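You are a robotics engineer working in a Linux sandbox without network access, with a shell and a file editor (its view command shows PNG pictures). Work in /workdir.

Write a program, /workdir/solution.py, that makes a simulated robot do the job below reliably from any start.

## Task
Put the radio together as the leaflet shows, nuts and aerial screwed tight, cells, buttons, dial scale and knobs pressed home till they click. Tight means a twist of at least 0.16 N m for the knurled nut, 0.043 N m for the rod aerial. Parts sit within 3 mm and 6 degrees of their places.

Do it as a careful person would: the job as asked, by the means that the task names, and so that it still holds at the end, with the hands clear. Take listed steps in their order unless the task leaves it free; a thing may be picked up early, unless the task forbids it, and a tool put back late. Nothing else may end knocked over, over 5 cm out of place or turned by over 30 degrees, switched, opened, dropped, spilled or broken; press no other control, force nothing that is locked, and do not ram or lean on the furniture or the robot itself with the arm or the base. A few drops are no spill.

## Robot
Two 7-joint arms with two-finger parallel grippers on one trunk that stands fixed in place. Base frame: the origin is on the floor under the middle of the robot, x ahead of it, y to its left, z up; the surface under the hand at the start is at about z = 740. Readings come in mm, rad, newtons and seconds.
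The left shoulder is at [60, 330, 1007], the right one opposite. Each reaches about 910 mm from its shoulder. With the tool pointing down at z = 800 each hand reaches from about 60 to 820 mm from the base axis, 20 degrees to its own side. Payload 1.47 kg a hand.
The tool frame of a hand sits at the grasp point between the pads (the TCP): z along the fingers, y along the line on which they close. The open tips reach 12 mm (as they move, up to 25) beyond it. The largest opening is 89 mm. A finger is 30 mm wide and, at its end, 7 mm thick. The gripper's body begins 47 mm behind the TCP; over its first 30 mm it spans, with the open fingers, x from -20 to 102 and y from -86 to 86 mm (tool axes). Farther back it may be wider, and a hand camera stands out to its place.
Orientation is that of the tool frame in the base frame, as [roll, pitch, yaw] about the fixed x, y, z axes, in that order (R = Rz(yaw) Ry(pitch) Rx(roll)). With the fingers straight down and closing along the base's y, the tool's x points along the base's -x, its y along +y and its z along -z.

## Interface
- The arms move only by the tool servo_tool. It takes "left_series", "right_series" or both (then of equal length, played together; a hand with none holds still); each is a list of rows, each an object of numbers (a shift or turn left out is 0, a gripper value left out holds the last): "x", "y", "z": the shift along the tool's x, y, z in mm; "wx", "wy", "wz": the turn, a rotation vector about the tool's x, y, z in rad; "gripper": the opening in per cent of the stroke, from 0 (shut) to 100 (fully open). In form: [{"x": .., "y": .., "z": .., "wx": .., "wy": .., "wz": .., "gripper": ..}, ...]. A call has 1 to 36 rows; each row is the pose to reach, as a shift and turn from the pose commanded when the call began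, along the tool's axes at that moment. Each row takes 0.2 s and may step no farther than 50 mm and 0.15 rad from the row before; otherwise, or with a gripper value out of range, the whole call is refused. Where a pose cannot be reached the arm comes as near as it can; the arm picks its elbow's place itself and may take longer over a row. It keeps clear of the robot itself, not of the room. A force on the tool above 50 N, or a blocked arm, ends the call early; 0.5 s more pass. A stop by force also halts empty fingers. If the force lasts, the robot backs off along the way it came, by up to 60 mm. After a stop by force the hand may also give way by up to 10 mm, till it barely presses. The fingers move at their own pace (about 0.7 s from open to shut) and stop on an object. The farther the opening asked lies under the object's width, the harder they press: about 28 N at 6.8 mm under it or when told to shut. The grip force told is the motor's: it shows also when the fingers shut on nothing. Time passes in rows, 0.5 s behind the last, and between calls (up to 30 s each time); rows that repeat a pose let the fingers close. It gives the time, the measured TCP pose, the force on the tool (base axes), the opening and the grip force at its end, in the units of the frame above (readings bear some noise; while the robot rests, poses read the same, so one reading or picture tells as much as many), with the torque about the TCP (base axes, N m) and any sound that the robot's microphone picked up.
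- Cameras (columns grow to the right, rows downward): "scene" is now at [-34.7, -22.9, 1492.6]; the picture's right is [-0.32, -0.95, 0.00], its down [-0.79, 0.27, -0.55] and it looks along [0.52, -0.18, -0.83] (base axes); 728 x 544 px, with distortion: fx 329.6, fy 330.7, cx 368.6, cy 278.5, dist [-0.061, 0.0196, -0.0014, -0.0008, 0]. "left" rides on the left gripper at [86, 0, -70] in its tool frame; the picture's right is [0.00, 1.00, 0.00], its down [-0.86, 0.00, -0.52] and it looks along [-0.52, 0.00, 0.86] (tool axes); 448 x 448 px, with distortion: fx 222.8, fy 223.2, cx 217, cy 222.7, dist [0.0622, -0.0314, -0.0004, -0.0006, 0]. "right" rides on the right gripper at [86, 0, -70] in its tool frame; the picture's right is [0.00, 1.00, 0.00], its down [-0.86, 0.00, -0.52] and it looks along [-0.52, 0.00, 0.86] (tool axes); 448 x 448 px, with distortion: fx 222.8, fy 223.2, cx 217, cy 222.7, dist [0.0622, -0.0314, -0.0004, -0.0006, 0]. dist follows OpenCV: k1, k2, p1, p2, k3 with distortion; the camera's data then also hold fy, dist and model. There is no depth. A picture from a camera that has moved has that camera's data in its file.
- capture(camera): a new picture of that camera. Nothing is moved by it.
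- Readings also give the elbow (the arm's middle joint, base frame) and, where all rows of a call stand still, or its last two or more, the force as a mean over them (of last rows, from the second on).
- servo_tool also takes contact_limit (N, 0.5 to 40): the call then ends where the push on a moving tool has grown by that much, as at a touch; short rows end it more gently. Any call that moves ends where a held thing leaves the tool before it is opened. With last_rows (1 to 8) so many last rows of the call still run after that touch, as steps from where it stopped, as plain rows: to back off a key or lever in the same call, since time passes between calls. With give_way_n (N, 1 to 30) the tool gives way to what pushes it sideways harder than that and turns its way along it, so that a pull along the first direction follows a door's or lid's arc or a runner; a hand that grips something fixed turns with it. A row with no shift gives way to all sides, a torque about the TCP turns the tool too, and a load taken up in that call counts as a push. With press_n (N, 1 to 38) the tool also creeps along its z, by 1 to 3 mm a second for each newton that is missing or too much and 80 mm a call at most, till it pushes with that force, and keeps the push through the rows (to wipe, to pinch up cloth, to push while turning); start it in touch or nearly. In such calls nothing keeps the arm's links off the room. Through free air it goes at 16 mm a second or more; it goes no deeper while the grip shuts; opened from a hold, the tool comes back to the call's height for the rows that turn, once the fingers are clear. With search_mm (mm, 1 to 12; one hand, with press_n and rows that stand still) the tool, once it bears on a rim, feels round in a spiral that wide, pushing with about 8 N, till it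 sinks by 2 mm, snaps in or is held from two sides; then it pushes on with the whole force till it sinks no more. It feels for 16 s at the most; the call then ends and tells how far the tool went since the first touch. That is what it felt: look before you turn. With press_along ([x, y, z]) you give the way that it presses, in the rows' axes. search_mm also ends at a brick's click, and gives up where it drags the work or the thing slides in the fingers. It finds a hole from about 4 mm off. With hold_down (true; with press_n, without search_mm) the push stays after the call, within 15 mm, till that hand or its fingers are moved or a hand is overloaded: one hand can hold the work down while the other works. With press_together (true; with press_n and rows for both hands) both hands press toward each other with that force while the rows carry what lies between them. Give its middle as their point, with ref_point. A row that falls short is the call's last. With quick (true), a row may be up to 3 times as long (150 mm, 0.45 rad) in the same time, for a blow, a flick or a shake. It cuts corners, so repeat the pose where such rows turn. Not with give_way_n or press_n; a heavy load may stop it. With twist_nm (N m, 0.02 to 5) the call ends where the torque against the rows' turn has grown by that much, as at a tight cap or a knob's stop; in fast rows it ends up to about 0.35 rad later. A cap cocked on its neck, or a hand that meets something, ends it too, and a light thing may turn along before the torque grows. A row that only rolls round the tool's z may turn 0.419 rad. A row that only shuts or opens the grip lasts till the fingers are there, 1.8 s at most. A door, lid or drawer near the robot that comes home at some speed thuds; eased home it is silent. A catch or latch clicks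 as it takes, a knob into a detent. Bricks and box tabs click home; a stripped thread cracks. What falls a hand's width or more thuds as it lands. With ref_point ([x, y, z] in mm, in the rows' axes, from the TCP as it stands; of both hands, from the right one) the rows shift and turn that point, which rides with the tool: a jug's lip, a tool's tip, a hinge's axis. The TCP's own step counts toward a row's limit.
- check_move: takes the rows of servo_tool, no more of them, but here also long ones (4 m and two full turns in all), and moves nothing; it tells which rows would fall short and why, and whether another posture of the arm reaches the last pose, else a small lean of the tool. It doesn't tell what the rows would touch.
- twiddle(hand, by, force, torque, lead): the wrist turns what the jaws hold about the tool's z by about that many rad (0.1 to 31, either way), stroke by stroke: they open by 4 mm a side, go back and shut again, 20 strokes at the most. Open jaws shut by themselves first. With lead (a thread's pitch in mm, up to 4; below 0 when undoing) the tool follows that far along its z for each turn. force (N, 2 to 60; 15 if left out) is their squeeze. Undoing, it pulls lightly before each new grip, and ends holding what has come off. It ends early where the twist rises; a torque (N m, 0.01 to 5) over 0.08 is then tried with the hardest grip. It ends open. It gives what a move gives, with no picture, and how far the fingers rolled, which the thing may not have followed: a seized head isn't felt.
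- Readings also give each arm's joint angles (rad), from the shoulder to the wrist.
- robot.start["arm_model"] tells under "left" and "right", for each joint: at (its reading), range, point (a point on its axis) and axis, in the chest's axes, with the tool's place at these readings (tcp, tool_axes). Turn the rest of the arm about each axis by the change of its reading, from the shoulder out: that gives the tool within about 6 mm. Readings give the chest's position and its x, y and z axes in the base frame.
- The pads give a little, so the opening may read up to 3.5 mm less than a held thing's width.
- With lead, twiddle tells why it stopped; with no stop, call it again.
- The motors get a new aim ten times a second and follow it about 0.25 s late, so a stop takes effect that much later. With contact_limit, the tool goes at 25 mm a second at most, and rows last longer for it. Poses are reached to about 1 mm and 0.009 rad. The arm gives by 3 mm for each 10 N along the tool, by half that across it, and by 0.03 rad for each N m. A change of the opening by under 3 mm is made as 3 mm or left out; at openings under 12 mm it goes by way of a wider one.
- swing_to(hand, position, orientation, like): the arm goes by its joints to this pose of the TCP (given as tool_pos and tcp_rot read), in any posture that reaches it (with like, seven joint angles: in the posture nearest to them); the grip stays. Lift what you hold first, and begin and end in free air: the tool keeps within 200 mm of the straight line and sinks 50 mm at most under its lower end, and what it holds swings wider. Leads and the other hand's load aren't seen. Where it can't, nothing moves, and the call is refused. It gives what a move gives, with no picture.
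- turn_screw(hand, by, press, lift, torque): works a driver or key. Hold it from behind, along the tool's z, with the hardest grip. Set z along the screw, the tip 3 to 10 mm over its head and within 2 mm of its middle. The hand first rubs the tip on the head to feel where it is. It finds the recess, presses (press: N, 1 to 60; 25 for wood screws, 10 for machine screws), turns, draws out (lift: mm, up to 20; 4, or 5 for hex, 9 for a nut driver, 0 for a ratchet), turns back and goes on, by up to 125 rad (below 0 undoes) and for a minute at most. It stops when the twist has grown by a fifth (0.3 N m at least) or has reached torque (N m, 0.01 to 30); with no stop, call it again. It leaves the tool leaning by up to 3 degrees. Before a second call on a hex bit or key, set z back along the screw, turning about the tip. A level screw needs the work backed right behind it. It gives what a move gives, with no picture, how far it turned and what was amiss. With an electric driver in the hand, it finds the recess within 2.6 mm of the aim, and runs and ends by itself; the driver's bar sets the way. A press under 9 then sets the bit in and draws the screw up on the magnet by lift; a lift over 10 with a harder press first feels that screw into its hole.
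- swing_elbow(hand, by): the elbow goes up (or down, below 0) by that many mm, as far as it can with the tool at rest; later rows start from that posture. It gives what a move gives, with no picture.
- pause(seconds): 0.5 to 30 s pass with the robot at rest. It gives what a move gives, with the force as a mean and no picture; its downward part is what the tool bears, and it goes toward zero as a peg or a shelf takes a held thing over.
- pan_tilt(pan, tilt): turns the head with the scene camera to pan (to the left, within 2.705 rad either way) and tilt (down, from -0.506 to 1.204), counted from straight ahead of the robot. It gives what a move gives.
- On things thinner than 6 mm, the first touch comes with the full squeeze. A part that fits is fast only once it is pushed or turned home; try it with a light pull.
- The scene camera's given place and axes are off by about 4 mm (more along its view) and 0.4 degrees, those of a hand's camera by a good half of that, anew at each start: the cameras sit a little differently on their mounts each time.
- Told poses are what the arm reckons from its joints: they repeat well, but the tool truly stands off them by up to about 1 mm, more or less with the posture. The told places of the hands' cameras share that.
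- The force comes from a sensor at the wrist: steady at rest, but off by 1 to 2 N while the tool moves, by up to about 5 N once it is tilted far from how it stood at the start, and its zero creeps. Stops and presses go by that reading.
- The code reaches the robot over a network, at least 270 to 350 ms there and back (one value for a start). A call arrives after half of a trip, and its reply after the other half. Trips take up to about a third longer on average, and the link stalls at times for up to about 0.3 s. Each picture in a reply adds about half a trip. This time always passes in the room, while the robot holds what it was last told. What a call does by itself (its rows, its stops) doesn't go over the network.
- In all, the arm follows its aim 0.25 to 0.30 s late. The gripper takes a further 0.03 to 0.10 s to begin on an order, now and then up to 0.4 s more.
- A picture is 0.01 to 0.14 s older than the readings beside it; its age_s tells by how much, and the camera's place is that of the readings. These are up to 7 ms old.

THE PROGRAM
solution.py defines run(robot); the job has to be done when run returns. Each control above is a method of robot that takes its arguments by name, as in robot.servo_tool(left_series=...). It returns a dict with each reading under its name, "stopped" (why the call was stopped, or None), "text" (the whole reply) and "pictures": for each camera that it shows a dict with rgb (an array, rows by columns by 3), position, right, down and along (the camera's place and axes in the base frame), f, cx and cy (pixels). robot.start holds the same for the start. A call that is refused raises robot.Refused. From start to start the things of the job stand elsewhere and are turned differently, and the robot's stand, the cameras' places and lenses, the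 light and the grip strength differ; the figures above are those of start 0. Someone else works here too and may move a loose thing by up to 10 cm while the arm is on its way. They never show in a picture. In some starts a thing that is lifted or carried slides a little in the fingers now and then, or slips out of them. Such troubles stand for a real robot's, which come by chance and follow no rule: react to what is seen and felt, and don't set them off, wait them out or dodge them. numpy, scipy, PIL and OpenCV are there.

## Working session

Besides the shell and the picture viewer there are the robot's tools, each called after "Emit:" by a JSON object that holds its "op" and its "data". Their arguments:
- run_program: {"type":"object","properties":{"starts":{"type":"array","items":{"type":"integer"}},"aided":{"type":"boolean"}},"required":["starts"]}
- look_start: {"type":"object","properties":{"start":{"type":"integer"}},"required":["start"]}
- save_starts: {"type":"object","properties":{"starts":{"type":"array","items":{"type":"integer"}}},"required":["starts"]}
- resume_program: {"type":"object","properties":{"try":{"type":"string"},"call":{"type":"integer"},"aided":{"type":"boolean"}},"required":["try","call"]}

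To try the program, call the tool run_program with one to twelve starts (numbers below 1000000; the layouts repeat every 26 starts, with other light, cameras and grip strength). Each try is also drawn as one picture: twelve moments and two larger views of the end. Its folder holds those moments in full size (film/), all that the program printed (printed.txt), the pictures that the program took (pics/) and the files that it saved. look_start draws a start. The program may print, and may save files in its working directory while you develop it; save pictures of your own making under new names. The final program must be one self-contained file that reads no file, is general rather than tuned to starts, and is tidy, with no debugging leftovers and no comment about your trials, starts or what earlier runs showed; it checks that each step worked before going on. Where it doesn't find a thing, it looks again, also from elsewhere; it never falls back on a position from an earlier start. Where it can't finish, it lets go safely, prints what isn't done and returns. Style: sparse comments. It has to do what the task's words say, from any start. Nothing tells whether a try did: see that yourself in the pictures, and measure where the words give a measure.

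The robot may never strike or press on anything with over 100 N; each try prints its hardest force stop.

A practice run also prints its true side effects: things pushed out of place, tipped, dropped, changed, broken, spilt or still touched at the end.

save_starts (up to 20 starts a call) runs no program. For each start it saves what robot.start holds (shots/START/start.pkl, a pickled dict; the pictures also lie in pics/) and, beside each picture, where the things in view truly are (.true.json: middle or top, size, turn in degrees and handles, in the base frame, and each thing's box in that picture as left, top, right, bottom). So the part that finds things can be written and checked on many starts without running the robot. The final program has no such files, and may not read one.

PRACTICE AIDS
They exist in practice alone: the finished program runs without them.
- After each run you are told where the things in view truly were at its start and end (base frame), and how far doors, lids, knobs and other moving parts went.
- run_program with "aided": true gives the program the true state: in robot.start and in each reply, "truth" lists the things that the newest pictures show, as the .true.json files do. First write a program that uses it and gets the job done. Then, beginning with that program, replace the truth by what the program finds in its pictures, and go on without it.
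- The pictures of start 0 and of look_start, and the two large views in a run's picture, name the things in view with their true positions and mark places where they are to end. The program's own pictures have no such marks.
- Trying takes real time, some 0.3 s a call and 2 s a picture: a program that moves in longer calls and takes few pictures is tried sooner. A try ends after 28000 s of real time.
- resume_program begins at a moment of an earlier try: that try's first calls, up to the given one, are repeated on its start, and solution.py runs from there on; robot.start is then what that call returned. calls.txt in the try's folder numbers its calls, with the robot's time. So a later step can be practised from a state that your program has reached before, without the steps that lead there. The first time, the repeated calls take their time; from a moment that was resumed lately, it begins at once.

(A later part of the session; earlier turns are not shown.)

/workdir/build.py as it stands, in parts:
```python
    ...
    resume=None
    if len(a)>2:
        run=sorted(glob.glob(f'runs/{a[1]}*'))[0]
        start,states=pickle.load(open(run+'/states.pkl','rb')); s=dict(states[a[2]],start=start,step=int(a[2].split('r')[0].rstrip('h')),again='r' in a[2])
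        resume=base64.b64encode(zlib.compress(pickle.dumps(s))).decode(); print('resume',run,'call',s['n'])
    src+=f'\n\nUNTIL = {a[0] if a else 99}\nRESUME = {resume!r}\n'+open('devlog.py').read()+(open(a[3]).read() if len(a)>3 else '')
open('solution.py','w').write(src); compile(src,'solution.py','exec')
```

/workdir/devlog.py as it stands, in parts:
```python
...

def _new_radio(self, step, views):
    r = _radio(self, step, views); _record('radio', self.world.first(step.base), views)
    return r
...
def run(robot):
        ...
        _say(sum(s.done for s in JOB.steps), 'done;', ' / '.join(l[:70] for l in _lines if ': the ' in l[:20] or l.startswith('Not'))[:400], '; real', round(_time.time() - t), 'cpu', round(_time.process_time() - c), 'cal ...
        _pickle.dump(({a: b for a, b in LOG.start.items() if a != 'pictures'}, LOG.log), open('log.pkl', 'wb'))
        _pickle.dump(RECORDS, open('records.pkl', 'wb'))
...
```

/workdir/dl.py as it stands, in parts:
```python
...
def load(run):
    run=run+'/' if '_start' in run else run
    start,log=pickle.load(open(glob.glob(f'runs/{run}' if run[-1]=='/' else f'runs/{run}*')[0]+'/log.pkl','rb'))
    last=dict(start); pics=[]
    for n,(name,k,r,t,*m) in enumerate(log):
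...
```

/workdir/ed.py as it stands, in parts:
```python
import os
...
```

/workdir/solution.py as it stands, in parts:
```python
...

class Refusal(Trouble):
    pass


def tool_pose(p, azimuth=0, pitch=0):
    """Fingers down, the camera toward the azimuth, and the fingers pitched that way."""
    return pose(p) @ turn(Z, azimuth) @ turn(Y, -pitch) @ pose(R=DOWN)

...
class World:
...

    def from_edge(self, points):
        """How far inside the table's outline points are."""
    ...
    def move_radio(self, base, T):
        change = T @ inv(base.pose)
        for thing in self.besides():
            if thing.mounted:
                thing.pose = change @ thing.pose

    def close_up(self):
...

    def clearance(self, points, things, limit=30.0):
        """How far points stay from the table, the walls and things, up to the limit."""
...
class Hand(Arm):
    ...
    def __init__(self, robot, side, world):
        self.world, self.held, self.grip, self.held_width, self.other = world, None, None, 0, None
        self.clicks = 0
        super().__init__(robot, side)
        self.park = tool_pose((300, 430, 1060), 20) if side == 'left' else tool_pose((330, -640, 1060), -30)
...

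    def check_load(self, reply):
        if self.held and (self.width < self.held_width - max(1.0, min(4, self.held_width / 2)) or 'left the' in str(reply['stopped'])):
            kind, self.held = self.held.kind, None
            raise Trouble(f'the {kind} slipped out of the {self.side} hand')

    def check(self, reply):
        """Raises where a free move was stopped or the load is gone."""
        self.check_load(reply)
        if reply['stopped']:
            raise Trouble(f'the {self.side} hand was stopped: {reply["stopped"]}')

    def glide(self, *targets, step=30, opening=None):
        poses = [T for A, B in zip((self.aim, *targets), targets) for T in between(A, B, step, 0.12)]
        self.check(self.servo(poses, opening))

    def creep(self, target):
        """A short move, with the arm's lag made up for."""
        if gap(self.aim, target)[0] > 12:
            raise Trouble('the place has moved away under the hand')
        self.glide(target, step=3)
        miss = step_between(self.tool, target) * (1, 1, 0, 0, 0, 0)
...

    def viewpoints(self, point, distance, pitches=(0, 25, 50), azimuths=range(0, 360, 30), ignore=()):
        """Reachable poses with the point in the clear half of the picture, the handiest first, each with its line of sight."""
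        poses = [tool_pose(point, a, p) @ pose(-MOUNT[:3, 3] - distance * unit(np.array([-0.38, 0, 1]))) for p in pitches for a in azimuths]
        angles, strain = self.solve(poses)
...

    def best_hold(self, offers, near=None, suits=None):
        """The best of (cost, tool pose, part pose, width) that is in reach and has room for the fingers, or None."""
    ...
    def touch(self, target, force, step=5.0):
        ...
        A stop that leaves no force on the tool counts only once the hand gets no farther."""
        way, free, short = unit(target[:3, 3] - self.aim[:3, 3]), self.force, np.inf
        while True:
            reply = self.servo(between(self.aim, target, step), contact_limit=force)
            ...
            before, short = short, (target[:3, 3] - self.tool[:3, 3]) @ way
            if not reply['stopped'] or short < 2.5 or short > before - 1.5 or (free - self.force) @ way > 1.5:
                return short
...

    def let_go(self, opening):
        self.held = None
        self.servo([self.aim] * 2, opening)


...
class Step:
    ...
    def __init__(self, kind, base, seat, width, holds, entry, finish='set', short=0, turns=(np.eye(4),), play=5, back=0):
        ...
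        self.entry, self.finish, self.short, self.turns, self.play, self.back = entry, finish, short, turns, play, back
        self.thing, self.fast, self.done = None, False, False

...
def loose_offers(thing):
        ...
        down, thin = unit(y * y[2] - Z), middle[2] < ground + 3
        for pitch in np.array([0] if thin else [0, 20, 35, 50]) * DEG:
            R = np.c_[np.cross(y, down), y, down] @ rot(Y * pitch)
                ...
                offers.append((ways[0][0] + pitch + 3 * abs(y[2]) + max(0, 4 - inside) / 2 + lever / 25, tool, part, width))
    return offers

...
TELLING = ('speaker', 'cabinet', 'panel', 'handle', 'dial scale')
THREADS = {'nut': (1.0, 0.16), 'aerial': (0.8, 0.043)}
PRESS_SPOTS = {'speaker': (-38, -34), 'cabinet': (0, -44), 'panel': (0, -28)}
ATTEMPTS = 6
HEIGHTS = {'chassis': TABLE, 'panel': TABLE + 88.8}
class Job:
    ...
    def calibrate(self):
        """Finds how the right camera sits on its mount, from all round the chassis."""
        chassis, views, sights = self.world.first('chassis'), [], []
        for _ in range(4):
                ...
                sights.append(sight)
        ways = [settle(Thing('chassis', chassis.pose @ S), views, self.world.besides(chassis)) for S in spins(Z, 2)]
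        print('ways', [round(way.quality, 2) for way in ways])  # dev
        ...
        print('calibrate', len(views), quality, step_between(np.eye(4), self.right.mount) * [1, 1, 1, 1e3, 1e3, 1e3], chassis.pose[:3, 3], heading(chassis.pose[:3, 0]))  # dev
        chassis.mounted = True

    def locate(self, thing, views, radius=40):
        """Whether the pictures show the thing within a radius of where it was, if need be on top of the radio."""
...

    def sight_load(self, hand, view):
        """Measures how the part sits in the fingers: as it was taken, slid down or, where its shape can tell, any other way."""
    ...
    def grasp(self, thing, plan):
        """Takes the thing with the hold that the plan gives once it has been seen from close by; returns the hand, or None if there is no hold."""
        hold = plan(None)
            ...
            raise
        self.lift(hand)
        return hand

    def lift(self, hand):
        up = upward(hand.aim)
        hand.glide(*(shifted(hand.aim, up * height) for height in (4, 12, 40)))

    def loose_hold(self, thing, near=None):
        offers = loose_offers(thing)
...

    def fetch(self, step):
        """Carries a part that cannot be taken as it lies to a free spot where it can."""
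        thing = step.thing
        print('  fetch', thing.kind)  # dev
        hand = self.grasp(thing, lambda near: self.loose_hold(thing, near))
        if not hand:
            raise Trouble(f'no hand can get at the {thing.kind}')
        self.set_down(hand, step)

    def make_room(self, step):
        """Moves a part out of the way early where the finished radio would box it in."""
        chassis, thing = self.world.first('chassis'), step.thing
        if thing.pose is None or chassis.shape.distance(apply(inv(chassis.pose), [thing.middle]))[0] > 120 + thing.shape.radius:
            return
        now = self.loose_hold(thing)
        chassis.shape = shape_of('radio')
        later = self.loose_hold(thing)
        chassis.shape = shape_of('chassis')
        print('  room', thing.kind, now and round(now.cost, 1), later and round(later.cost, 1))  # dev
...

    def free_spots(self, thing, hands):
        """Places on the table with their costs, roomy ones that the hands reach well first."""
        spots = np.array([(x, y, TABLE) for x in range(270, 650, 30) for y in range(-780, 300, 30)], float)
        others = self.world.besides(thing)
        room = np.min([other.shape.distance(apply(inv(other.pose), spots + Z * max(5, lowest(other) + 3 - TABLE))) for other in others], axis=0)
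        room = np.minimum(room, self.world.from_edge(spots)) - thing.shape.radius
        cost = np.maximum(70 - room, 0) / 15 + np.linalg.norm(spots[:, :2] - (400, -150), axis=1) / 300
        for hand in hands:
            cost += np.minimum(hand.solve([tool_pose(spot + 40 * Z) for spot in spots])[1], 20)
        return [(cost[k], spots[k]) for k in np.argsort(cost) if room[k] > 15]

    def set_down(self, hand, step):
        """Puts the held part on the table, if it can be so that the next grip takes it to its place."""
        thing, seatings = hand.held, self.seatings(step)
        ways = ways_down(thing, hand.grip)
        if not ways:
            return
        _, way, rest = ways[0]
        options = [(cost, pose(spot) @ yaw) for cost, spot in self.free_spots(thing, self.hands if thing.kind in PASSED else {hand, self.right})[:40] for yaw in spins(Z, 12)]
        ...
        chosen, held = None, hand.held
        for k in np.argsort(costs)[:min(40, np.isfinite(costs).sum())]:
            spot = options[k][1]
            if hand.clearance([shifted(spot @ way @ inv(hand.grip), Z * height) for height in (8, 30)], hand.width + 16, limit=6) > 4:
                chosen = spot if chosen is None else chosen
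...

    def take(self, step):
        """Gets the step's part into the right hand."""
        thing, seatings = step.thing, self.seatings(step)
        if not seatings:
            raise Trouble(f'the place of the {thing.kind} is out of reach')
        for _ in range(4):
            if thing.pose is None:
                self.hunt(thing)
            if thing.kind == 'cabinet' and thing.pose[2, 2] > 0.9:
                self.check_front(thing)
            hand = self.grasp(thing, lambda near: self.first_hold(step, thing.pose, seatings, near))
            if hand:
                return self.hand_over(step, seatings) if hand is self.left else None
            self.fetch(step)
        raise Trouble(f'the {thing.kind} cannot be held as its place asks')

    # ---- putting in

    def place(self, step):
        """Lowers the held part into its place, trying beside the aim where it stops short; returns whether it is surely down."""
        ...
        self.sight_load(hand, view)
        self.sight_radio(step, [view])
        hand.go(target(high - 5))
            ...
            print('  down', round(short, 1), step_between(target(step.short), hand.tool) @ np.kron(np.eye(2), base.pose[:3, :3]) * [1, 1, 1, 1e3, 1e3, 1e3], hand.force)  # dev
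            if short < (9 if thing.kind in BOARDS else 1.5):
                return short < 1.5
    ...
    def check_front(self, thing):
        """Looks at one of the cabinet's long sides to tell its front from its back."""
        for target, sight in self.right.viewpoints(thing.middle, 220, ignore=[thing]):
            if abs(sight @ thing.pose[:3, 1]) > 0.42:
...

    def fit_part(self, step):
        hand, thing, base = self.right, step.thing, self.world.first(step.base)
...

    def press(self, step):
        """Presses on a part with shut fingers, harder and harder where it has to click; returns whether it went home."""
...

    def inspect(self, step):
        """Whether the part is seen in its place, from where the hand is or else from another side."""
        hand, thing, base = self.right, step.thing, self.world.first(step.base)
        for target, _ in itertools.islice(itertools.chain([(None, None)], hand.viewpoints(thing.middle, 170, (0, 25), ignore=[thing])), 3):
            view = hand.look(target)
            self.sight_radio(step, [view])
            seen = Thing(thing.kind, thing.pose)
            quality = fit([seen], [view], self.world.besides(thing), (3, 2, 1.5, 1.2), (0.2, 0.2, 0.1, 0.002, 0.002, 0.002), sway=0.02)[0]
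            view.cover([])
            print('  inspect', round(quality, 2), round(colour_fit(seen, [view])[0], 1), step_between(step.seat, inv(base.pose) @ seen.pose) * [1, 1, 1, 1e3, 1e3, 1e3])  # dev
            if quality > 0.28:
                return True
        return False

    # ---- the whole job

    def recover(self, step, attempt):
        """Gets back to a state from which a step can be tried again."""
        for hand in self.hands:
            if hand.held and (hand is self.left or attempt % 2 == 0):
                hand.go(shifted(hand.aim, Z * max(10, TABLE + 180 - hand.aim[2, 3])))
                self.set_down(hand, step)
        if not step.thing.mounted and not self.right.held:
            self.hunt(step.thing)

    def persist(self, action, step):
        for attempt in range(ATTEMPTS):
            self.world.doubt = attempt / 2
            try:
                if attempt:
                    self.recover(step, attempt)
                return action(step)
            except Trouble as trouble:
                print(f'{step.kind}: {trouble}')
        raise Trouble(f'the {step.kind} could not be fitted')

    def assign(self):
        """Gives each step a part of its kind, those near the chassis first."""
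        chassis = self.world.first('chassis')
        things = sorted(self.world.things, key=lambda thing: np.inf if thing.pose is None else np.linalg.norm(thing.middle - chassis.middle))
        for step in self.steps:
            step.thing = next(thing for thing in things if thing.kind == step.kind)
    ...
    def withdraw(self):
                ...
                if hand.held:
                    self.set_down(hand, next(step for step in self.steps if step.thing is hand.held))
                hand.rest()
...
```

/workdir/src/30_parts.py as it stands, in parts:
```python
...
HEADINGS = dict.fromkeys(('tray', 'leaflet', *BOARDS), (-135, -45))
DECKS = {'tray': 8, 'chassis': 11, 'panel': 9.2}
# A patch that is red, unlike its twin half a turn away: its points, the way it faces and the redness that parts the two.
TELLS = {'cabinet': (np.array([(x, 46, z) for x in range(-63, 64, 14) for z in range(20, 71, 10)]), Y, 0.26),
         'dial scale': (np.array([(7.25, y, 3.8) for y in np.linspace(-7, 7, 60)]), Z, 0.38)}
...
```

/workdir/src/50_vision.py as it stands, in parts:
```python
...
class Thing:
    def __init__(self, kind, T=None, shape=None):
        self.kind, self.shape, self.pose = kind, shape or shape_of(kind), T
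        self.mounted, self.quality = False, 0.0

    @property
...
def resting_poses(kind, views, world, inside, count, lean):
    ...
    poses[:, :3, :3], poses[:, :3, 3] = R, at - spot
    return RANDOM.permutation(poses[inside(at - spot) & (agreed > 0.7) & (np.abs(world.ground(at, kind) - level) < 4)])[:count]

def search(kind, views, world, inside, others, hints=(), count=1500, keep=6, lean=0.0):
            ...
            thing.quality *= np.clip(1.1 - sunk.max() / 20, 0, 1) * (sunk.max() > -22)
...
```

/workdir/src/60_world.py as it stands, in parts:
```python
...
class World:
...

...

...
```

```bash
cd /workdir && python3 - <<'E'
from ed import *
sub('40','''class Refusal(Trouble):
    pass
''','''class Refusal(Trouble):
    """The robot would not make a move."""


class Stuck(Trouble):
    """The part between the fingers is fast to the radio."""
''')
# ---- hand
sub('70',"""        self.clicks = 0
""","""        self.clicks, self.tare, self.askew = 0, np.zeros(3), False
""")
block('70','    def check_load(self, reply):','    def creep(','''    def check_load(self, reply):
        if self.held and (self.width < self.held_width - max(1.0, min(4, self.held_width / 2)) or 'left the' in str(reply['stopped'])):
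            self.call('pause', seconds=0.8)
            kind, self.held_width, self.askew = self.held.kind, self.width, self.width > 1
            self.held = self.held if self.askew else None
            raise Trouble(f'the {kind} has {"turned in" if self.askew else "slipped out of"} the {self.side} hand')

    def check(self, reply):
        """Whether a free move got to its end; raises where it met something or the load is gone."""
        self.check_load(reply)
        if reply['stopped'] and 'left the' not in reply['stopped']:
            raise Trouble(f'the {self.side} hand was stopped: {reply["stopped"]}')
        return not reply['stopped']

    def glide(self, *targets, step=30, opening=None):
        poses = [T for A, B in zip((self.aim, *targets), targets) for T in between(A, B, step, 0.12)]
        if not self.check(self.servo(poses, opening)):
            self.check(self.servo(between(self.aim, targets[-1], step, 0.12), opening))

''')
sub('70',"""        way, free, short = unit(target[:3, 3] - self.aim[:3, 3]), self.force, np.inf
""","""        way, self.tare, short = unit(target[:3, 3] - self.aim[:3, 3]), self.force, np.inf
""")
sub('70',"(free - self.force) @ way > 1.5","(self.tare - self.force) @ way > 1.5")
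sub('70',"""    def let_go(self, opening):
        self.held = None
        self.servo([self.aim] * 2, opening)
""","""    def lift(self):
        \"\"\"Lifts what the fingers have closed on, after a light pull where it might be fast to the radio.\"\"\"
        start, up, thing = self.aim, upward(self.aim), self.held
        if self.world.ground(thing.middle, thing.kind) > TABLE + DECKS['tray']:
            self.glide(shifted(start, up * 4))
            print('  pull', self.tare[2] - self.force[2])  # dev
            if self.tare[2] - self.force[2] > (3.7 if thing.kind in ('cabinet', 'panel') else 2.4):
                self.glide(start)
                self.let_go(self.width + 5)
                self.glide(shifted(start, up * 50))
                raise Stuck(f'the {thing.kind} is fast to the radio')
        self.glide(*(shifted(start, up * height) for height in (4, 12, 40)))

    def let_go(self, opening):
        self.held, self.askew = None, False
        self.servo([self.aim] * 2, opening)
""")
sub('70',"""    def best_hold(self""","""    def look_round(self, point, distance, count, ignore, pitches=(0, 25, 50)):
        \"\"\"Yields a growing list of pictures of a point, each from another side.\"\"\"
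        views, sights = [], []
        for _ in range(count):
            options = self.viewpoints(point, distance, pitches, ignore)
            target, sight = next(((T, s) for T, s in options if all(s @ other < 0.91 for other in sights)), (None, None))
            if target is not None:
                views.append(self.look(target))
                sights.append(sight)
                yield views

    def best_hold(self""")
sub('70',"""    def viewpoints(self, point, distance, pitches=(0, 25, 50), azimuths=range(0, 360, 30), ignore=()):""","""    def viewpoints(self, point, distance, pitches, ignore):""")
sub('70',"for p in pitches for a in azimuths]","for p in pitches for a in range(0, 360, 30)]")
# ---- world
sub('60',"""    def from_edge(self""","""    def radio(self):
        return [thing for thing in self.besides() if thing.mounted]

    def from_edge(self""")
sub('60',"""        for thing in self.besides():
            if thing.mounted:
                thing.pose = change @ thing.pose
""","""        for thing in self.radio():
            thing.pose = change @ thing.pose
""")
# ---- steps
sub('80',"""        self.thing, self.fast, self.done = None, False, False""","""        self.thing, self.turned, self.urged, self.done = None, 0, False, False""")
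block('80',"        for pitch in np.array([0] if thin","    return offers","""        for degrees, shift in [(0, 0), (0, 9), (0, -9)] + ([] if thin else [(20, 0), (35, 0), (50, 0), (-25, 0)]):
            R, pitch = np.c_[np.cross(y, down), y, down] @ rot(Y * degrees * DEG), abs(degrees) * DEG
            height = middle[2] - ground - (-0.8 if thin else 1.4) - abs(y[2]) * (width / 2 + 7)
            inside = min(depth, height / (np.cos(pitch) + np.sin(pitch)))
            aside = np.sign(degrees) * max(0, 15.2 - (height - inside * np.cos(pitch)) / np.sin(pitch)) if pitch else shift
            tool = pose(middle, R) @ pose((aside, 0, inside - fingertip(width)))
            ways = ways_down(thing, inv(tool) @ part) if inside > 0.5 else []
            if ways:
                lever = np.linalg.norm((middle - thing.middle)[:2])
                offers.append((ways[0][0] + pitch + abs(shift) / 12 + 3 * abs(y[2]) + max(0, 4 - inside) / 2 + lever / 25, tool, part, width))
""")
# ---- job
sub('90',"ATTEMPTS = 6","ATTEMPTS = 12")
block('90',"        chassis, views, sights = self.world.first('chassis'), [], []","        ways = [settle(","""        chassis = self.world.first('chassis')
        *_, views = self.right.look_round(chassis.middle - 30 * Z, 215, 4, [chassis], (0,))
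""")
block('90',"    def locate(self","    def sight_load(",'''    def locate(self, thing, views, radius=40, point=None):
        """Whether the pictures show the thing within a radius of where it was, if need be on top of the radio."""
        point = thing.middle if point is None else point
        decks = [deck for deck, _ in self.world.decks(thing.kind) if deck.kind != 'tray']
        near = [deck for deck in decks if np.linalg.norm((deck.middle - point)[:2]) < radius + deck.shape.radius]
        for bare in ([], near) if near else ([],):
            for view in views:
                view.cover(self.world.besides(thing, *bare))
            if self.world.find(thing, views, around(point, radius + thing.shape.radius), GOOD + 0.05 * bool(bare), 0.7):
                print('  locate', thing.kind, True, round(thing.quality, 2), thing.middle, 'moved', thing.middle - point, 'tilt', round(leaning(thing.pose @ pose(R=DOWN)), 1), 'BARE' * bool(bare))  # dev
                return True
        print('  locate', thing.kind, False)  # dev
        return False

    def look_near(self, thing, point, radius=150):
        """Whether the thing is seen near a point, from one side or another."""
        point = np.r_[point[:2], self.world.ground(point, thing.kind) + 10]
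        hand = self.right if point[1] < 0 else self.left
        return any(self.locate(thing, views, radius, point) for views in hand.look_round(point, 260, 3, self.world.besides()))

    def hunt(self, thing):
        """Looks for a thing near where it was, then all over the table, then behind the large things."""
        if thing.pose is not None and self.look_near(thing, thing.middle):
            return
        views = self.overview()
        thing.pose = None
        for view in views:
            view.cover(self.world.besides())
        self.world.discover([thing], views)
        if thing.pose is not None and (thing.quality > GOOD or self.look_near(thing, thing.middle)):
            return
        thing.pose = None
        if not any(self.look_near(thing, other.middle, 220) for other in self.world.besides() if other.kind in ('chassis', 'cabinet', 'tray')):
            raise Trouble(f'the {thing.kind} is nowhere to be seen')

    def sight_radio(self, base, views):
        """Fits the chassis or the panel, and moves all that is mounted along with it."""
        before, others, height = base.pose, self.world.besides(base), HEIGHTS[base.kind]

        def attempt(T):
            for _ in range(3):
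                self.world.move_radio(base, levelled(T, height))
                seen = Thing(base.kind, base.pose, base.shape)
                quality = fit([seen], views, others, (5, 4, 3, 2, 1.5, 1.2), (3, 3, 0.3, 0.003, 0.003, 0.03), sway=0.05)[0]
                T = seen.pose
                if np.abs(apply(T, base.shape.corners) - apply(base.pose, base.shape.corners)).max() < 2:
                    break
            return quality, T

        quality, T = attempt(before)
        for count, reach, swivel, enough in ((5, 8, 0.08, max(0.42, 0.8 * base.quality)), (24, 60, 0.5, 0.42 * (not base.quality))):
            if quality < enough:
                for view in views:
                    view.cover([thing for thing in others if not thing.mounted])
                spread = np.array([reach, reach, 0, 0, 0, swivel])
                starts = climb(base.shape, scatter(np.tile(levelled(before, height), (count, 1, 1)), base.shape, spread), views, 0.7 * spread, 10, 30, 500)
                quality, T = max([(quality + 0.02, T), *map(attempt, starts)], key=lambda find: find[0])
                print('  radio searched', round(quality, 2))  # dev
        base.quality = quality * (quality > 0.33)
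        self.world.move_radio(base, T if base.quality else before)
        print('  radio', round(quality, 2), (step_between(before, base.pose) * [1, 1, 1, 1e3, 1e3, 1e3])[[0, 1, 2, 5]])  # dev
        if not base.quality:
            raise Trouble('the radio is not where it was')

''')
sub('90',"        chassis.mounted = True\n","        chassis.mounted, chassis.quality = True, GOOD\n")
sub('90',"""            raise
        self.lift(hand)
        return hand

    def lift(self, hand):
        up = upward(hand.aim)
        hand.glide(*(shifted(hand.aim, up * height) for height in (4, 12, 40)))
""","""            raise
        return hand
""")
sub('90','''"""Takes the thing with the hold''','''"""Closes on the thing with the hold''')
block('90',"    def fetch(self, step):","    def make_room(",'''    def fetch(self, step):
        """Carries a part that cannot be taken as it lies to a free spot where it can; returns whether a hand got at it."""
        thing = step.thing
        print('  fetch', thing.kind)  # dev
        hand = self.grasp(thing, lambda near: self.loose_hold(thing, near))
        if hand:
            hand.lift()
            self.set_down(hand)
        return bool(hand)

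    def clear_way(self, thing):
        """Moves one of the loose parts away that lie around a thing."""
        steps = [step for step in self.steps if step.thing in self.world.besides(thing) and not step.thing.mounted]
        gaps = [step.thing.shape.distance(apply(inv(step.thing.pose) @ thing.pose, thing.shape.corners)).min() for step in steps]
        if not any(self.fetch(steps[k]) for k in np.argsort(gaps) if gaps[k] < 50):
            raise Trouble(f'no hand can get at the {thing.kind}')

''')
block('90',"    def free_spots(self","        _, way, rest = ways[0]",'''    def free_spots(self, thing, hands):
        """Places on the table with their costs, roomy ones that the hands reach well first."""
        spots = np.array([(x, y, TABLE) for x in range(270, 710, 30) for y in range(-780, 300, 30)], float)
        cost = np.maximum(70 + thing.shape.radius - self.world.room(spots, thing), 0) / 15 + np.linalg.norm(spots[:, :2] - (400, -150), axis=1) / 300
        for hand in hands:
            cost += np.minimum(hand.solve([tool_pose(spot + 40 * Z) for spot in spots])[1], 20)
        return [(cost[k], spots[k]) for k in np.argsort(cost)]

    def set_down(self, hand):
        """Puts the held part on the table, if it can be so that the next grip takes it to its place."""
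        thing = hand.held
        step = next(step for step in self.steps if step.thing is thing)
        seatings, ways = self.seatings(step), ways_down(thing, hand.grip)
        if not ways:
            return
''')
sub('90',"""        for k in np.argsort(costs)[:min(40, np.isfinite(costs).sum())]:
            spot = options[k][1]
            if hand.clearance(""","""        spots = (options[k][1] for k in np.argsort(costs)[:np.isfinite(costs).sum()])
        for spot in itertools.islice((T for T in spots if self.world.room(apply(T @ rest, thing.shape.face[:200]), thing).min() > 12), 40):
            if hand.clearance(""")
sub('60',"""    def clearance(self, points""","""    def room(self, points, thing):
        \"\"\"How far points, seen from above, lie from the table's edge and from all but one thing.\"\"\"
        flat = points * (1, 1, 0)
        gaps = [other.shape.distance(apply(inv(other.pose), flat + Z * (lowest(other) + 3))) for other in self.besides(thing)]
        return np.min([self.from_edge(points), *gaps], axis=0)

    def clearance(self, points""")
block('90',"    def take(self, step):","    # ---- putting in",'''    def take(self, step):
        """Gets the step's part into the right hand."""
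        thing, seatings = step.thing, self.seatings(step)
        if not seatings:
            raise Trouble(f'the place of the {thing.kind} is out of reach')
        for _ in range(6):
            if thing.pose is None:
                self.hunt(thing)
            if thing.kind == 'cabinet' and thing.pose[2, 2] > 0.9:
                self.check_front(thing)
            hand = self.grasp(thing, lambda near: self.first_hold(step, thing.pose, seatings, near))
            if hand:
                hand.lift()
                return self.hand_over(step, seatings) if hand is self.left else None
            if not self.fetch(step):
                self.clear_way(thing)
        raise Trouble(f'the {thing.kind} cannot be held as its place asks')

''')
sub('90',"self.sight_radio(step, [view])","self.sight_radio(base, [view])",0)
sub('90',"            if short < (9 if thing.kind in BOARDS else 1.5):","            if short < LEEWAY.get(thing.kind, 1.5):")
sub('90',"THREADS =","LEEWAY = {'amplifier': 9, 'tuner': 9, 'dial scale': 2}\nTHREADS =")
sub('90',"self.right.viewpoints(thing.middle, 220, ignore=[thing])","self.right.viewpoints(thing.middle, 220, (-15, 50), [thing])")
block('90',"    def fit_part(self, step):","    def press(self",'''    def release(self, step):
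        hand = self.right
        hand.let_go(step.width + step.play)
        self.mount(step)
        way = upward(hand.aim) if step.kind != 'cell' else Z
        hand.glide(shifted(hand.aim, way * 8), shifted(hand.aim, way * max(30, TABLE + 150 - hand.aim[2, 3])), step=20)

    def mount(self, step):
        step.thing.pose, step.thing.mounted = self.world.first(step.base).pose @ step.seat, True

    def insert(self, step):
        """Puts the held part in and makes it fast; returns whether it is home."""
        clicks, down = self.right.clicks, self.place(step)
        step.turned, step.urged = 0, False
        home = self.screw(step) if step.finish == 'screw' else down if step.finish == 'set' else self.right.clicks > clicks
        self.release(step)
        if not home and step.finish != 'screw':
            home = self.press(step)
        return home and (step.finish != 'set' or self.inspect(step))

    def urge(self, step):
        """Makes a part fast that already stands in its place; returns whether it is home."""
        step.urged = True
        if step.finish != 'screw':
            self.mount(step)
            return self.press(step)
        seatings = self.seatings(step)
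        if not self.grasp(step.thing, lambda near: self.first_hold(step, step.thing.pose, seatings, near) if self.in_place(step) else None):
            return False
        home = self.screw(step)
        self.release(step)
        return home

    def in_place(self, step):
        """Whether the part, as last seen, is in its place or stands right over it."""
        if step.thing.pose is None or step.thing is self.right.held:
            return False
        seat = self.world.first(step.base).pose @ step.seat
        misses = [step_between(seat, step.thing.pose @ S) for S in SYMMETRY.get(step.kind, [np.eye(4)])]
        return any(np.linalg.norm(miss[:2]) < 3.5 and miss[2] < step.entry + 2 and np.linalg.norm(miss[3:]) < 0.2 for miss in misses)

    def fit_part(self, step):
        there = self.in_place(step)
        try:
            if there and not step.urged:
                home = self.urge(step)
            else:
                if self.right.held is not step.thing:
                    self.take(step)
                home = self.insert(step)
        except Stuck:
            home = there
        if not home:
            raise Trouble(f'the {step.kind} is not home')
        self.mount(step)
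        if step.kind == 'cabinet':
            self.world.close_up()

    def screw(self, step):
        """Runs the held part down its thread and tightens it; returns whether it took the twist."""
        hand, (lead, twist) = self.right, THREADS[step.kind]
        hand.held, stops = None, 0
        for _ in range(6):
            reply = hand.call('twiddle', hand='right', by=30, lead=lead, torque=twist)
            step.turned, stops = step.turned + abs(reply['fingers rolled']), stops + bool(reply['stopped'])
            if reply['stopped'] and (hand.width < step.width / 2 or step.turned > 28 or stops > 2):
                break
        rest = np.median([hand.call('pause', seconds=0.5)['right_wrist_torque'][2] for _ in range(3)])
        hand.servo([hand.aim] * 3, 0)
        if hand.width < step.width / 2 or step.turned < 20:
            return False
        # Bearing down keeps the radio from turning along.
        for _ in range(12):
            felt = hand.servo([hand.aim @ turn(Z, angle) for angle in (0, 1.5, 3)], press_n=9)['right_wrist_torque'][2] - rest
            print('  twist', round(felt, 3), round(step.turned, 1))  # dev
            if felt > 1.2 * twist + 0.01:
                return True
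        return False

''')
block('90',"    def inspect(self, step):","    def assign(self",'''    def inspect(self, step):
        """Whether the part is seen in its place, from where the hand is or else from another side; a board shows only its faces."""
        hand, thing, base = self.right, step.thing, self.world.first(step.base)
        board = thing.kind in BOARDS
        sides = (T for T, sight in hand.viewpoints(thing.middle + 15 * Z, 170, (-15, 0, 50), [thing]) if not board or abs(sight @ base.pose[:3, 1]) > 0.42)
        for target in itertools.islice(itertools.chain([] if board else [None], sides), 3):
            view = hand.look(target)
            self.sight_radio(base, [view])
            seen = Thing(thing.kind, thing.pose)
            quality = fit([seen], [view], self.world.besides(thing), (3, 2, 1.5, 1.2), (0.3, 0.3, 0.1, 0.01, 0.01, 0.005), sway=0.02)[0]
            view.cover([])  # dev
            print('  inspect', round(quality, 2), round(colour_fit(seen, [view])[0], 1), step_between(step.seat, inv(base.pose) @ seen.pose) * [1, 1, 1, 1e3, 1e3, 1e3])  # dev
            if quality > 0.3:
                return True
        return False

    # ---- the whole job

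    def recover(self, step, attempt):
        """Gets back to a state from which a step can be tried again."""
        step.thing.mounted = False
        for hand in self.hands:
            if hand.held and (hand is self.left or hand.askew or hand.held is not step.thing or attempt % 2 == 0):
                hand.go(shifted(hand.aim, Z * max(10, TABLE + 180 - hand.aim[2, 3])))
                self.set_down(hand)
        base = self.world.first('panel' if self.world.first('panel').mounted else 'chassis')
        if not base.quality:
            *_, views = self.right.look_round(base.middle, 300, 2, self.world.besides())
            self.sight_radio(base, views)
        if not self.right.held:
            self.hunt(step.thing)

    def persist(self, action, step):
        for attempt in range(ATTEMPTS):
            self.world.doubt = min(attempt / 2, 2)
            try:
                if attempt:
                    self.recover(step, attempt)
                return action(step)
            except Trouble as trouble:
                print(f'{step.kind}: {trouble}')
        raise Trouble(f'the {step.kind} could not be fitted')

''')
sub('90',"self.set_down(hand, next(step for step in self.steps if step.thing is hand.held))","self.set_down(hand)")
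sub('devlog.py',"""def _new_radio(self, step, views):
    r = _radio(self, step, views); _record('radio', self.world.first(step.base), views)""","""def _new_radio(self, base, views):
    r = _radio(self, base, views); _record('radio', base, views)""")
sub('devlog.py',"""        _pickle.dump(({a: b for a, b in LOG.start.items() if a != 'pictures'}, LOG.log), open('log.pkl', 'wb'))""","""        for k in range(0, len(LOG.log) + 1, 400):
            _pickle.dump(({a: b for a, b in LOG.start.items() if a != 'pictures'}, LOG.log[k:k + 400]), open(f'log{k // 400 or ""}.pkl', 'wb'))""")
sub('dl.py',"""    start,log=pickle.load(open(glob.glob(f'runs/{run}' if run[-1]=='/' else f'runs/{run}*')[0]+'/log.pkl','rb'))
""","""    log=[]
    for f in sorted(glob.glob(glob.glob(f'runs/{run}' if run[-1]=='/' else f'runs/{run}*')[0]+'/log*.pkl')):
        start,more=pickle.load(open(f,'rb')); log+=more
""")
E
grep -n "set_down\|viewpoints\|\.fast\|sight_radio" src/*.py | cut -c1-170; python3 build.py && python3 -m pyflakes solution.py 2>&1 | head
```

```text
src/70_hand.py:134:    def viewpoints(self, point, distance, pitches, ignore):
src/70_hand.py:149:            options = self.viewpoints(point, distance, pitches, ignore)
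src/90_job.py:97:    def sight_radio(self, base, views):
src/90_job.py:219:            self.set_down(hand)
src/90_job.py:250:    def set_down(self, hand):
src/90_job.py:353:        self.sight_radio(base, [view])
src/90_job.py:365:                self.sight_radio(base, [view])
src/90_job.py:384:        for target, sight in self.right.viewpoints(thing.middle, 220, (-15, 50), [thing]):
src/90_job.py:495:        sides = (T for T, sight in hand.viewpoints(thing.middle + 15 * Z, 170, (-15, 0, 50), [thing]) if not board or abs(sight @ base.pose[:3, 1]) > 0.
src/90_job.py:498:            self.sight_radio(base, [view])
src/90_job.py:515:                self.set_down(hand)
src/90_job.py:519:            self.sight_radio(base, views)
src/90_job.py:559:                    self.set_down(hand)
python3.13: No module named pyflakes
```

```bash
cd /workdir && python3 - <<'E'
from ed import *
sub('70',"""            target, sight = next(((T, s) for T, s in options if all(s @ other < 0.91 for other in sights)), (None, None))
            if target is not None:
""","""            target, sight = next(((T, s) for T, s in options if all(s @ other < 0.91 for other in sights)), (None, Z))
            if target is not None or not views:
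""")
sub('50',"        self.mounted, self.quality = False, 0.0\n","        self.mounted, self.quality, self.seat = False, 0.0, None\n")
sub('60',"""        hints, others, tray = [], self.besides(thing), self.first('tray')
        if thing.pose is not None:
            hints.append(thing.pose)
        if tray.pose is not None and thing.kind in HOMES and inside((tray.pose @ HOMES[thing.kind])[:3, 3]):
            hints.append(tray.pose @ HOMES[thing.kind])
        best = Thing(thing.kind)
""","""        best, others, tray = Thing(thing.kind), self.besides(thing), self.first('tray')
        home = tray.pose @ HOMES[thing.kind] if tray.pose is not None and thing.kind in HOMES else None
        hints = [T for T in (thing.pose, home, thing.seat) if T is not None and inside(T[:3, 3])]
""")
sub('60',"""    def levels(self, kind):
        return [TABLE, *(top for _, top in self.decks(kind))]
""","""    def levels(self, kind):
        \"\"\"The heights at which a part may rest: on the table, on a deck or on what stands on the chassis.\"\"\"
        return [TABLE, *(top for _, top in self.decks(kind))] * 4 + [TABLE + height for height in (24, 37, 51, 64, 80, 92, 110) if self.radio()]
""")
sub('50',"""    return RANDOM.permutation(poses[inside(at - spot) & (agreed > 0.7) & (np.abs(world.ground(at, kind) - level) < 4)])[:count]""",
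"""    ground = world.ground(at, kind)
    borne = (level > ground - 4) & ((level < ground + 4) | (ground > ALOFT))
    return RANDOM.permutation(poses[inside(at - spot) & (agreed > 0.7) & borne])[:count]""")
sub('50',"""* (sunk.max() > -22)""","""* (sunk.max() > -22 or world.ground(thing.middle, kind) > ALOFT)""")
sub('30',"""DECKS = {'tray': 8, 'chassis': 11, 'panel': 9.2}
""","""DECKS = {'tray': 8, 'chassis': 11, 'panel': 9.2}
ALOFT = TABLE + 10  # ground above this is the radio
""")
sub('70',"> TABLE + DECKS['tray']:","> ALOFT:")
sub('90',"""        step.thing.mounted = False
        for hand in self.hands:""","""        step.thing.mounted = False
        for hand in self.hands:""")
sub('90',"""        if not self.right.held:
            self.hunt(step.thing)
""","""        if base.kind == step.base:
            step.thing.seat = base.pose @ step.seat
        if not self.right.held:
            self.hunt(step.thing)
""")
E
cat > mkdrop.py <<'E'
"""mkdrop.py start:kinds ... -> tmp/drop.py ; kinds comma separated prefixes or 'all' / 'small'"""
import sys,pickle
spec={}
for a in sys.argv[1:]:
    s,k=a.split(':'); st=pickle.load(open(f'shots/{s}/start.pkl','rb')); spec[tuple(st['right_tool_pos']+st['left_tool_pos'])]=(int(s),k.split(','))
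open('tmp/drop.py','w').write(f'\nSPEC = {spec!r}\n'+open('e8.py').read())
E
cat > e8.py <<'E'

_lift, _screw, _do2, DROPPED = Hand.lift, Job.screw, Job.do, set()


def _spec():
    here = np.r_[LOG.start['right_tool_pos'], LOG.start['left_tool_pos']]
    return next((v for k, v in SPEC.items() if np.abs(here - k).max() < 1.5), (0, []))


def _drop_lift(self):
    _lift(self)
    seed, kinds = _spec(); thing = self.held
    wanted = 'all' in kinds or 'small' in kinds and thing.kind not in ('cabinet', 'panel') or any(thing.kind.startswith(k) for k in kinds)
    if wanted and thing not in DROPPED and not (thing.kind == 'cell' and any(t.kind == 'cell' for t in DROPPED)):
        DROPPED.add(thing)
        rng = np.random.default_rng(seed * 100 + JOB.world.things.index(thing))
        self.glide(shifted(self.aim, Z * (10 if thing.kind in LARGE else 35)))
        for _ in range(20):
            a = rng.uniform(0, 6.28); T = nudged(self.aim, np.r_[rng.uniform(-25, 25, 2), 0, np.array([np.cos(a), np.sin(a), 0]) * rng.uniform(0.2, 0.3 if thing.kind in LARGE else 0.8)])
            if np.isfinite(self.solve(T, self.joints)[1][0]) and self.clearance([T]) > 5:
                self.glide(T); break
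        print('  DROP', thing.kind)
        self.let_go(self.width + 10); self.call('pause', seconds=1.0)
        raise Trouble('test drop')


def _quick_screw(self, step):
    return _screw(self, step) if not _spec()[1] else True


def _do_on(self, step):
    try:
        _do2(self, step)
    except Trouble as e:
        if not _spec()[1] or step.kind in ('cabinet', 'panel'): raise
        print('Not fitted', step.kind); step.thing.mounted = False
        for hand in self.hands:
            if hand.held: self.set_down(hand)


def _prep(self, _p=Job.prepare):
    global ATTEMPTS
    if _spec()[1]: ATTEMPTS = 5
    _p(self)


Hand.lift, Job.screw, Job.do, Job.prepare = _drop_lift, _quick_screw, _do_on, _prep
E
ls shots | tr '\n' ' '; python3 mkdrop.py 13:small 15:all 17:small 19:small 21:all 23:small && python3 - <<'E'
import re
s=open('/workdir/build.py').read()
s=s.replace("    if len(a)>2:\n","    if len(a)>2 and a[1]!='-':\n"); open('/workdir/build.py','w').write(s)
E
python3 build.py 99 - - tmp/drop.py; cat t6.py; NV=12 python3 t6.py 027_start1 027_start6 2>&1 | tail
```

```text
0 1 10 11 12 13 14 15 16 17 18 19 2 20 21 22 23 24 25 3 4 5 6 7 8 9 """offline survey on logged runs: t6.py run..."""
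from dz import *
ims=[]
for run in sys.argv[1:]:
    s=int(run.split('start')[1]); start,log,pics=dl.load(run); job=Job(FakeRobot(start)); w=job.world; vs=[]; tr=truth(s); t0=time.time(); out=[]
    for p in pics[:int(__import__("os").environ.get("NV",10))]:
        a=getattr(job,p['side']); a.read(p['state']); v=View(a,p); v.n=p['n']; vs.append(v)
    job.overview=lambda:vs; import dz; dz.print=lambda *a:None; job.survey(); del dz.print
    for th in w.things:
        if th.pose is None: out.append(th.kind+' NONE'); continue
        e=min([np.linalg.norm(th.middle-k[1]) for k in tr if k[0]==th.kind]+[1e9]); yaw=''
        if th.kind in('chassis','panel','cabinet'):
            d=(heading(th.pose[:3,0])-[k[2] for k in tr if k[0]==th.kind][0]+180)%360-180
            if abs(d)>3: yaw=f' YAW{d:.0f}'
        if th.quality<.36 and th.kind!='leaflet' or 10<e<1e8 or yaw: out.append(f"{th.kind} {th.quality:.2f} "+(f'e{e:.0f}' if e<1e8 else str(th.middle.round()))+yaw)
    L=w.first('leaflet'); print(s,round(time.time()-t0),'table',(w.table-w.first('tray').middle[:2]).round(),'leaflet',(L.middle[:2]-w.table).round(),round(heading(L.pose[:3,0])),round(L.quality,2),' | '.join(out),flush=True)
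    v=max(vs,key=lambda v:unit(L.middle-v.pose[:3,3])@v.pose[:3,2]); ims.append(label(overlay(v,[L],.66,whole=True),s))
    pickle.dump(([(t.kind,t.pose) for t in w.things],w.table),open(f'tmp/world_{s}.pkl','wb'))
sheet(ims,'tmp/a.png' if s%2 else 'tmp/b.png')
Traceback (most recent call last):
  File "/workdir/t6.py", line 5, in <module>
    s=int(run.split('start')[1]); start,log,pics=dl.load(run); job=Job(FakeRobot(start)); w=job.world; vs=[]; tr=truth(s); t0=time.time(); out=[]
                                                 ~~~~~~~^^^^^
  File "/workdir/dl.py", line 8, in load
    last=dict(start); pics=[]
              ^^^^^
UnboundLocalError: cannot access local variable 'start' where it is not associated with a value
```

```bash
cd /workdir && ls runs/02[5-7]*/log.pkl | tr '\n' ' '; NV=12 python3 t6.py 027_start6 2>&1 | tail -5; python3 t6.py 026_start7 2>&1 | tail -5; python3 - <<'E'
import pickle
for s in (6,9):
    st=pickle.load(open(f'/workdir/shots/{s}/start.pkl','rb')); a=pickle.load(open(f'/workdir/runs/026_start{s}/states.pkl','rb'))[0]
    print(st['right_tool_pos'],st['left_tool_pos'],a['right_tool_pos'],a['left_tool_pos'])
E
```

```text
runs/025_start0/log.pkl runs/026_start1/log.pkl runs/026_start10/log.pkl runs/026_start11/log.pkl runs/026_start2/log.pkl runs/026_start3/log.pkl runs/026_start4/log.pkl runs/026_start5/log.pkl runs/026_start6/log.pkl runs/026_start7/log.pkl runs/026_start8/log.pkl runs/026_start9/log.pkl runs/027_start2/log.pkl runs/027_start6/log.pkl 6 20 table [  31. -264.] leaflet [252.  49.] -89 0.68 amplifier 0.34 e3
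7 18 table [  30. -265.] leaflet [238.  85.] -92 0.74 transformer 0.28 e2
[405.1, -447.7, 1137.3] [391.2, -14.1, 1132.6] [405.1, -447.7, 1137.3] [391.2, -14.1, 1132.6]
[348.9, -360.6, 1118.6] [455.4, 83.7, 1033.1] [348.9, -360.6, 1118.6] [455.4, 83.7, 1033.1]
```

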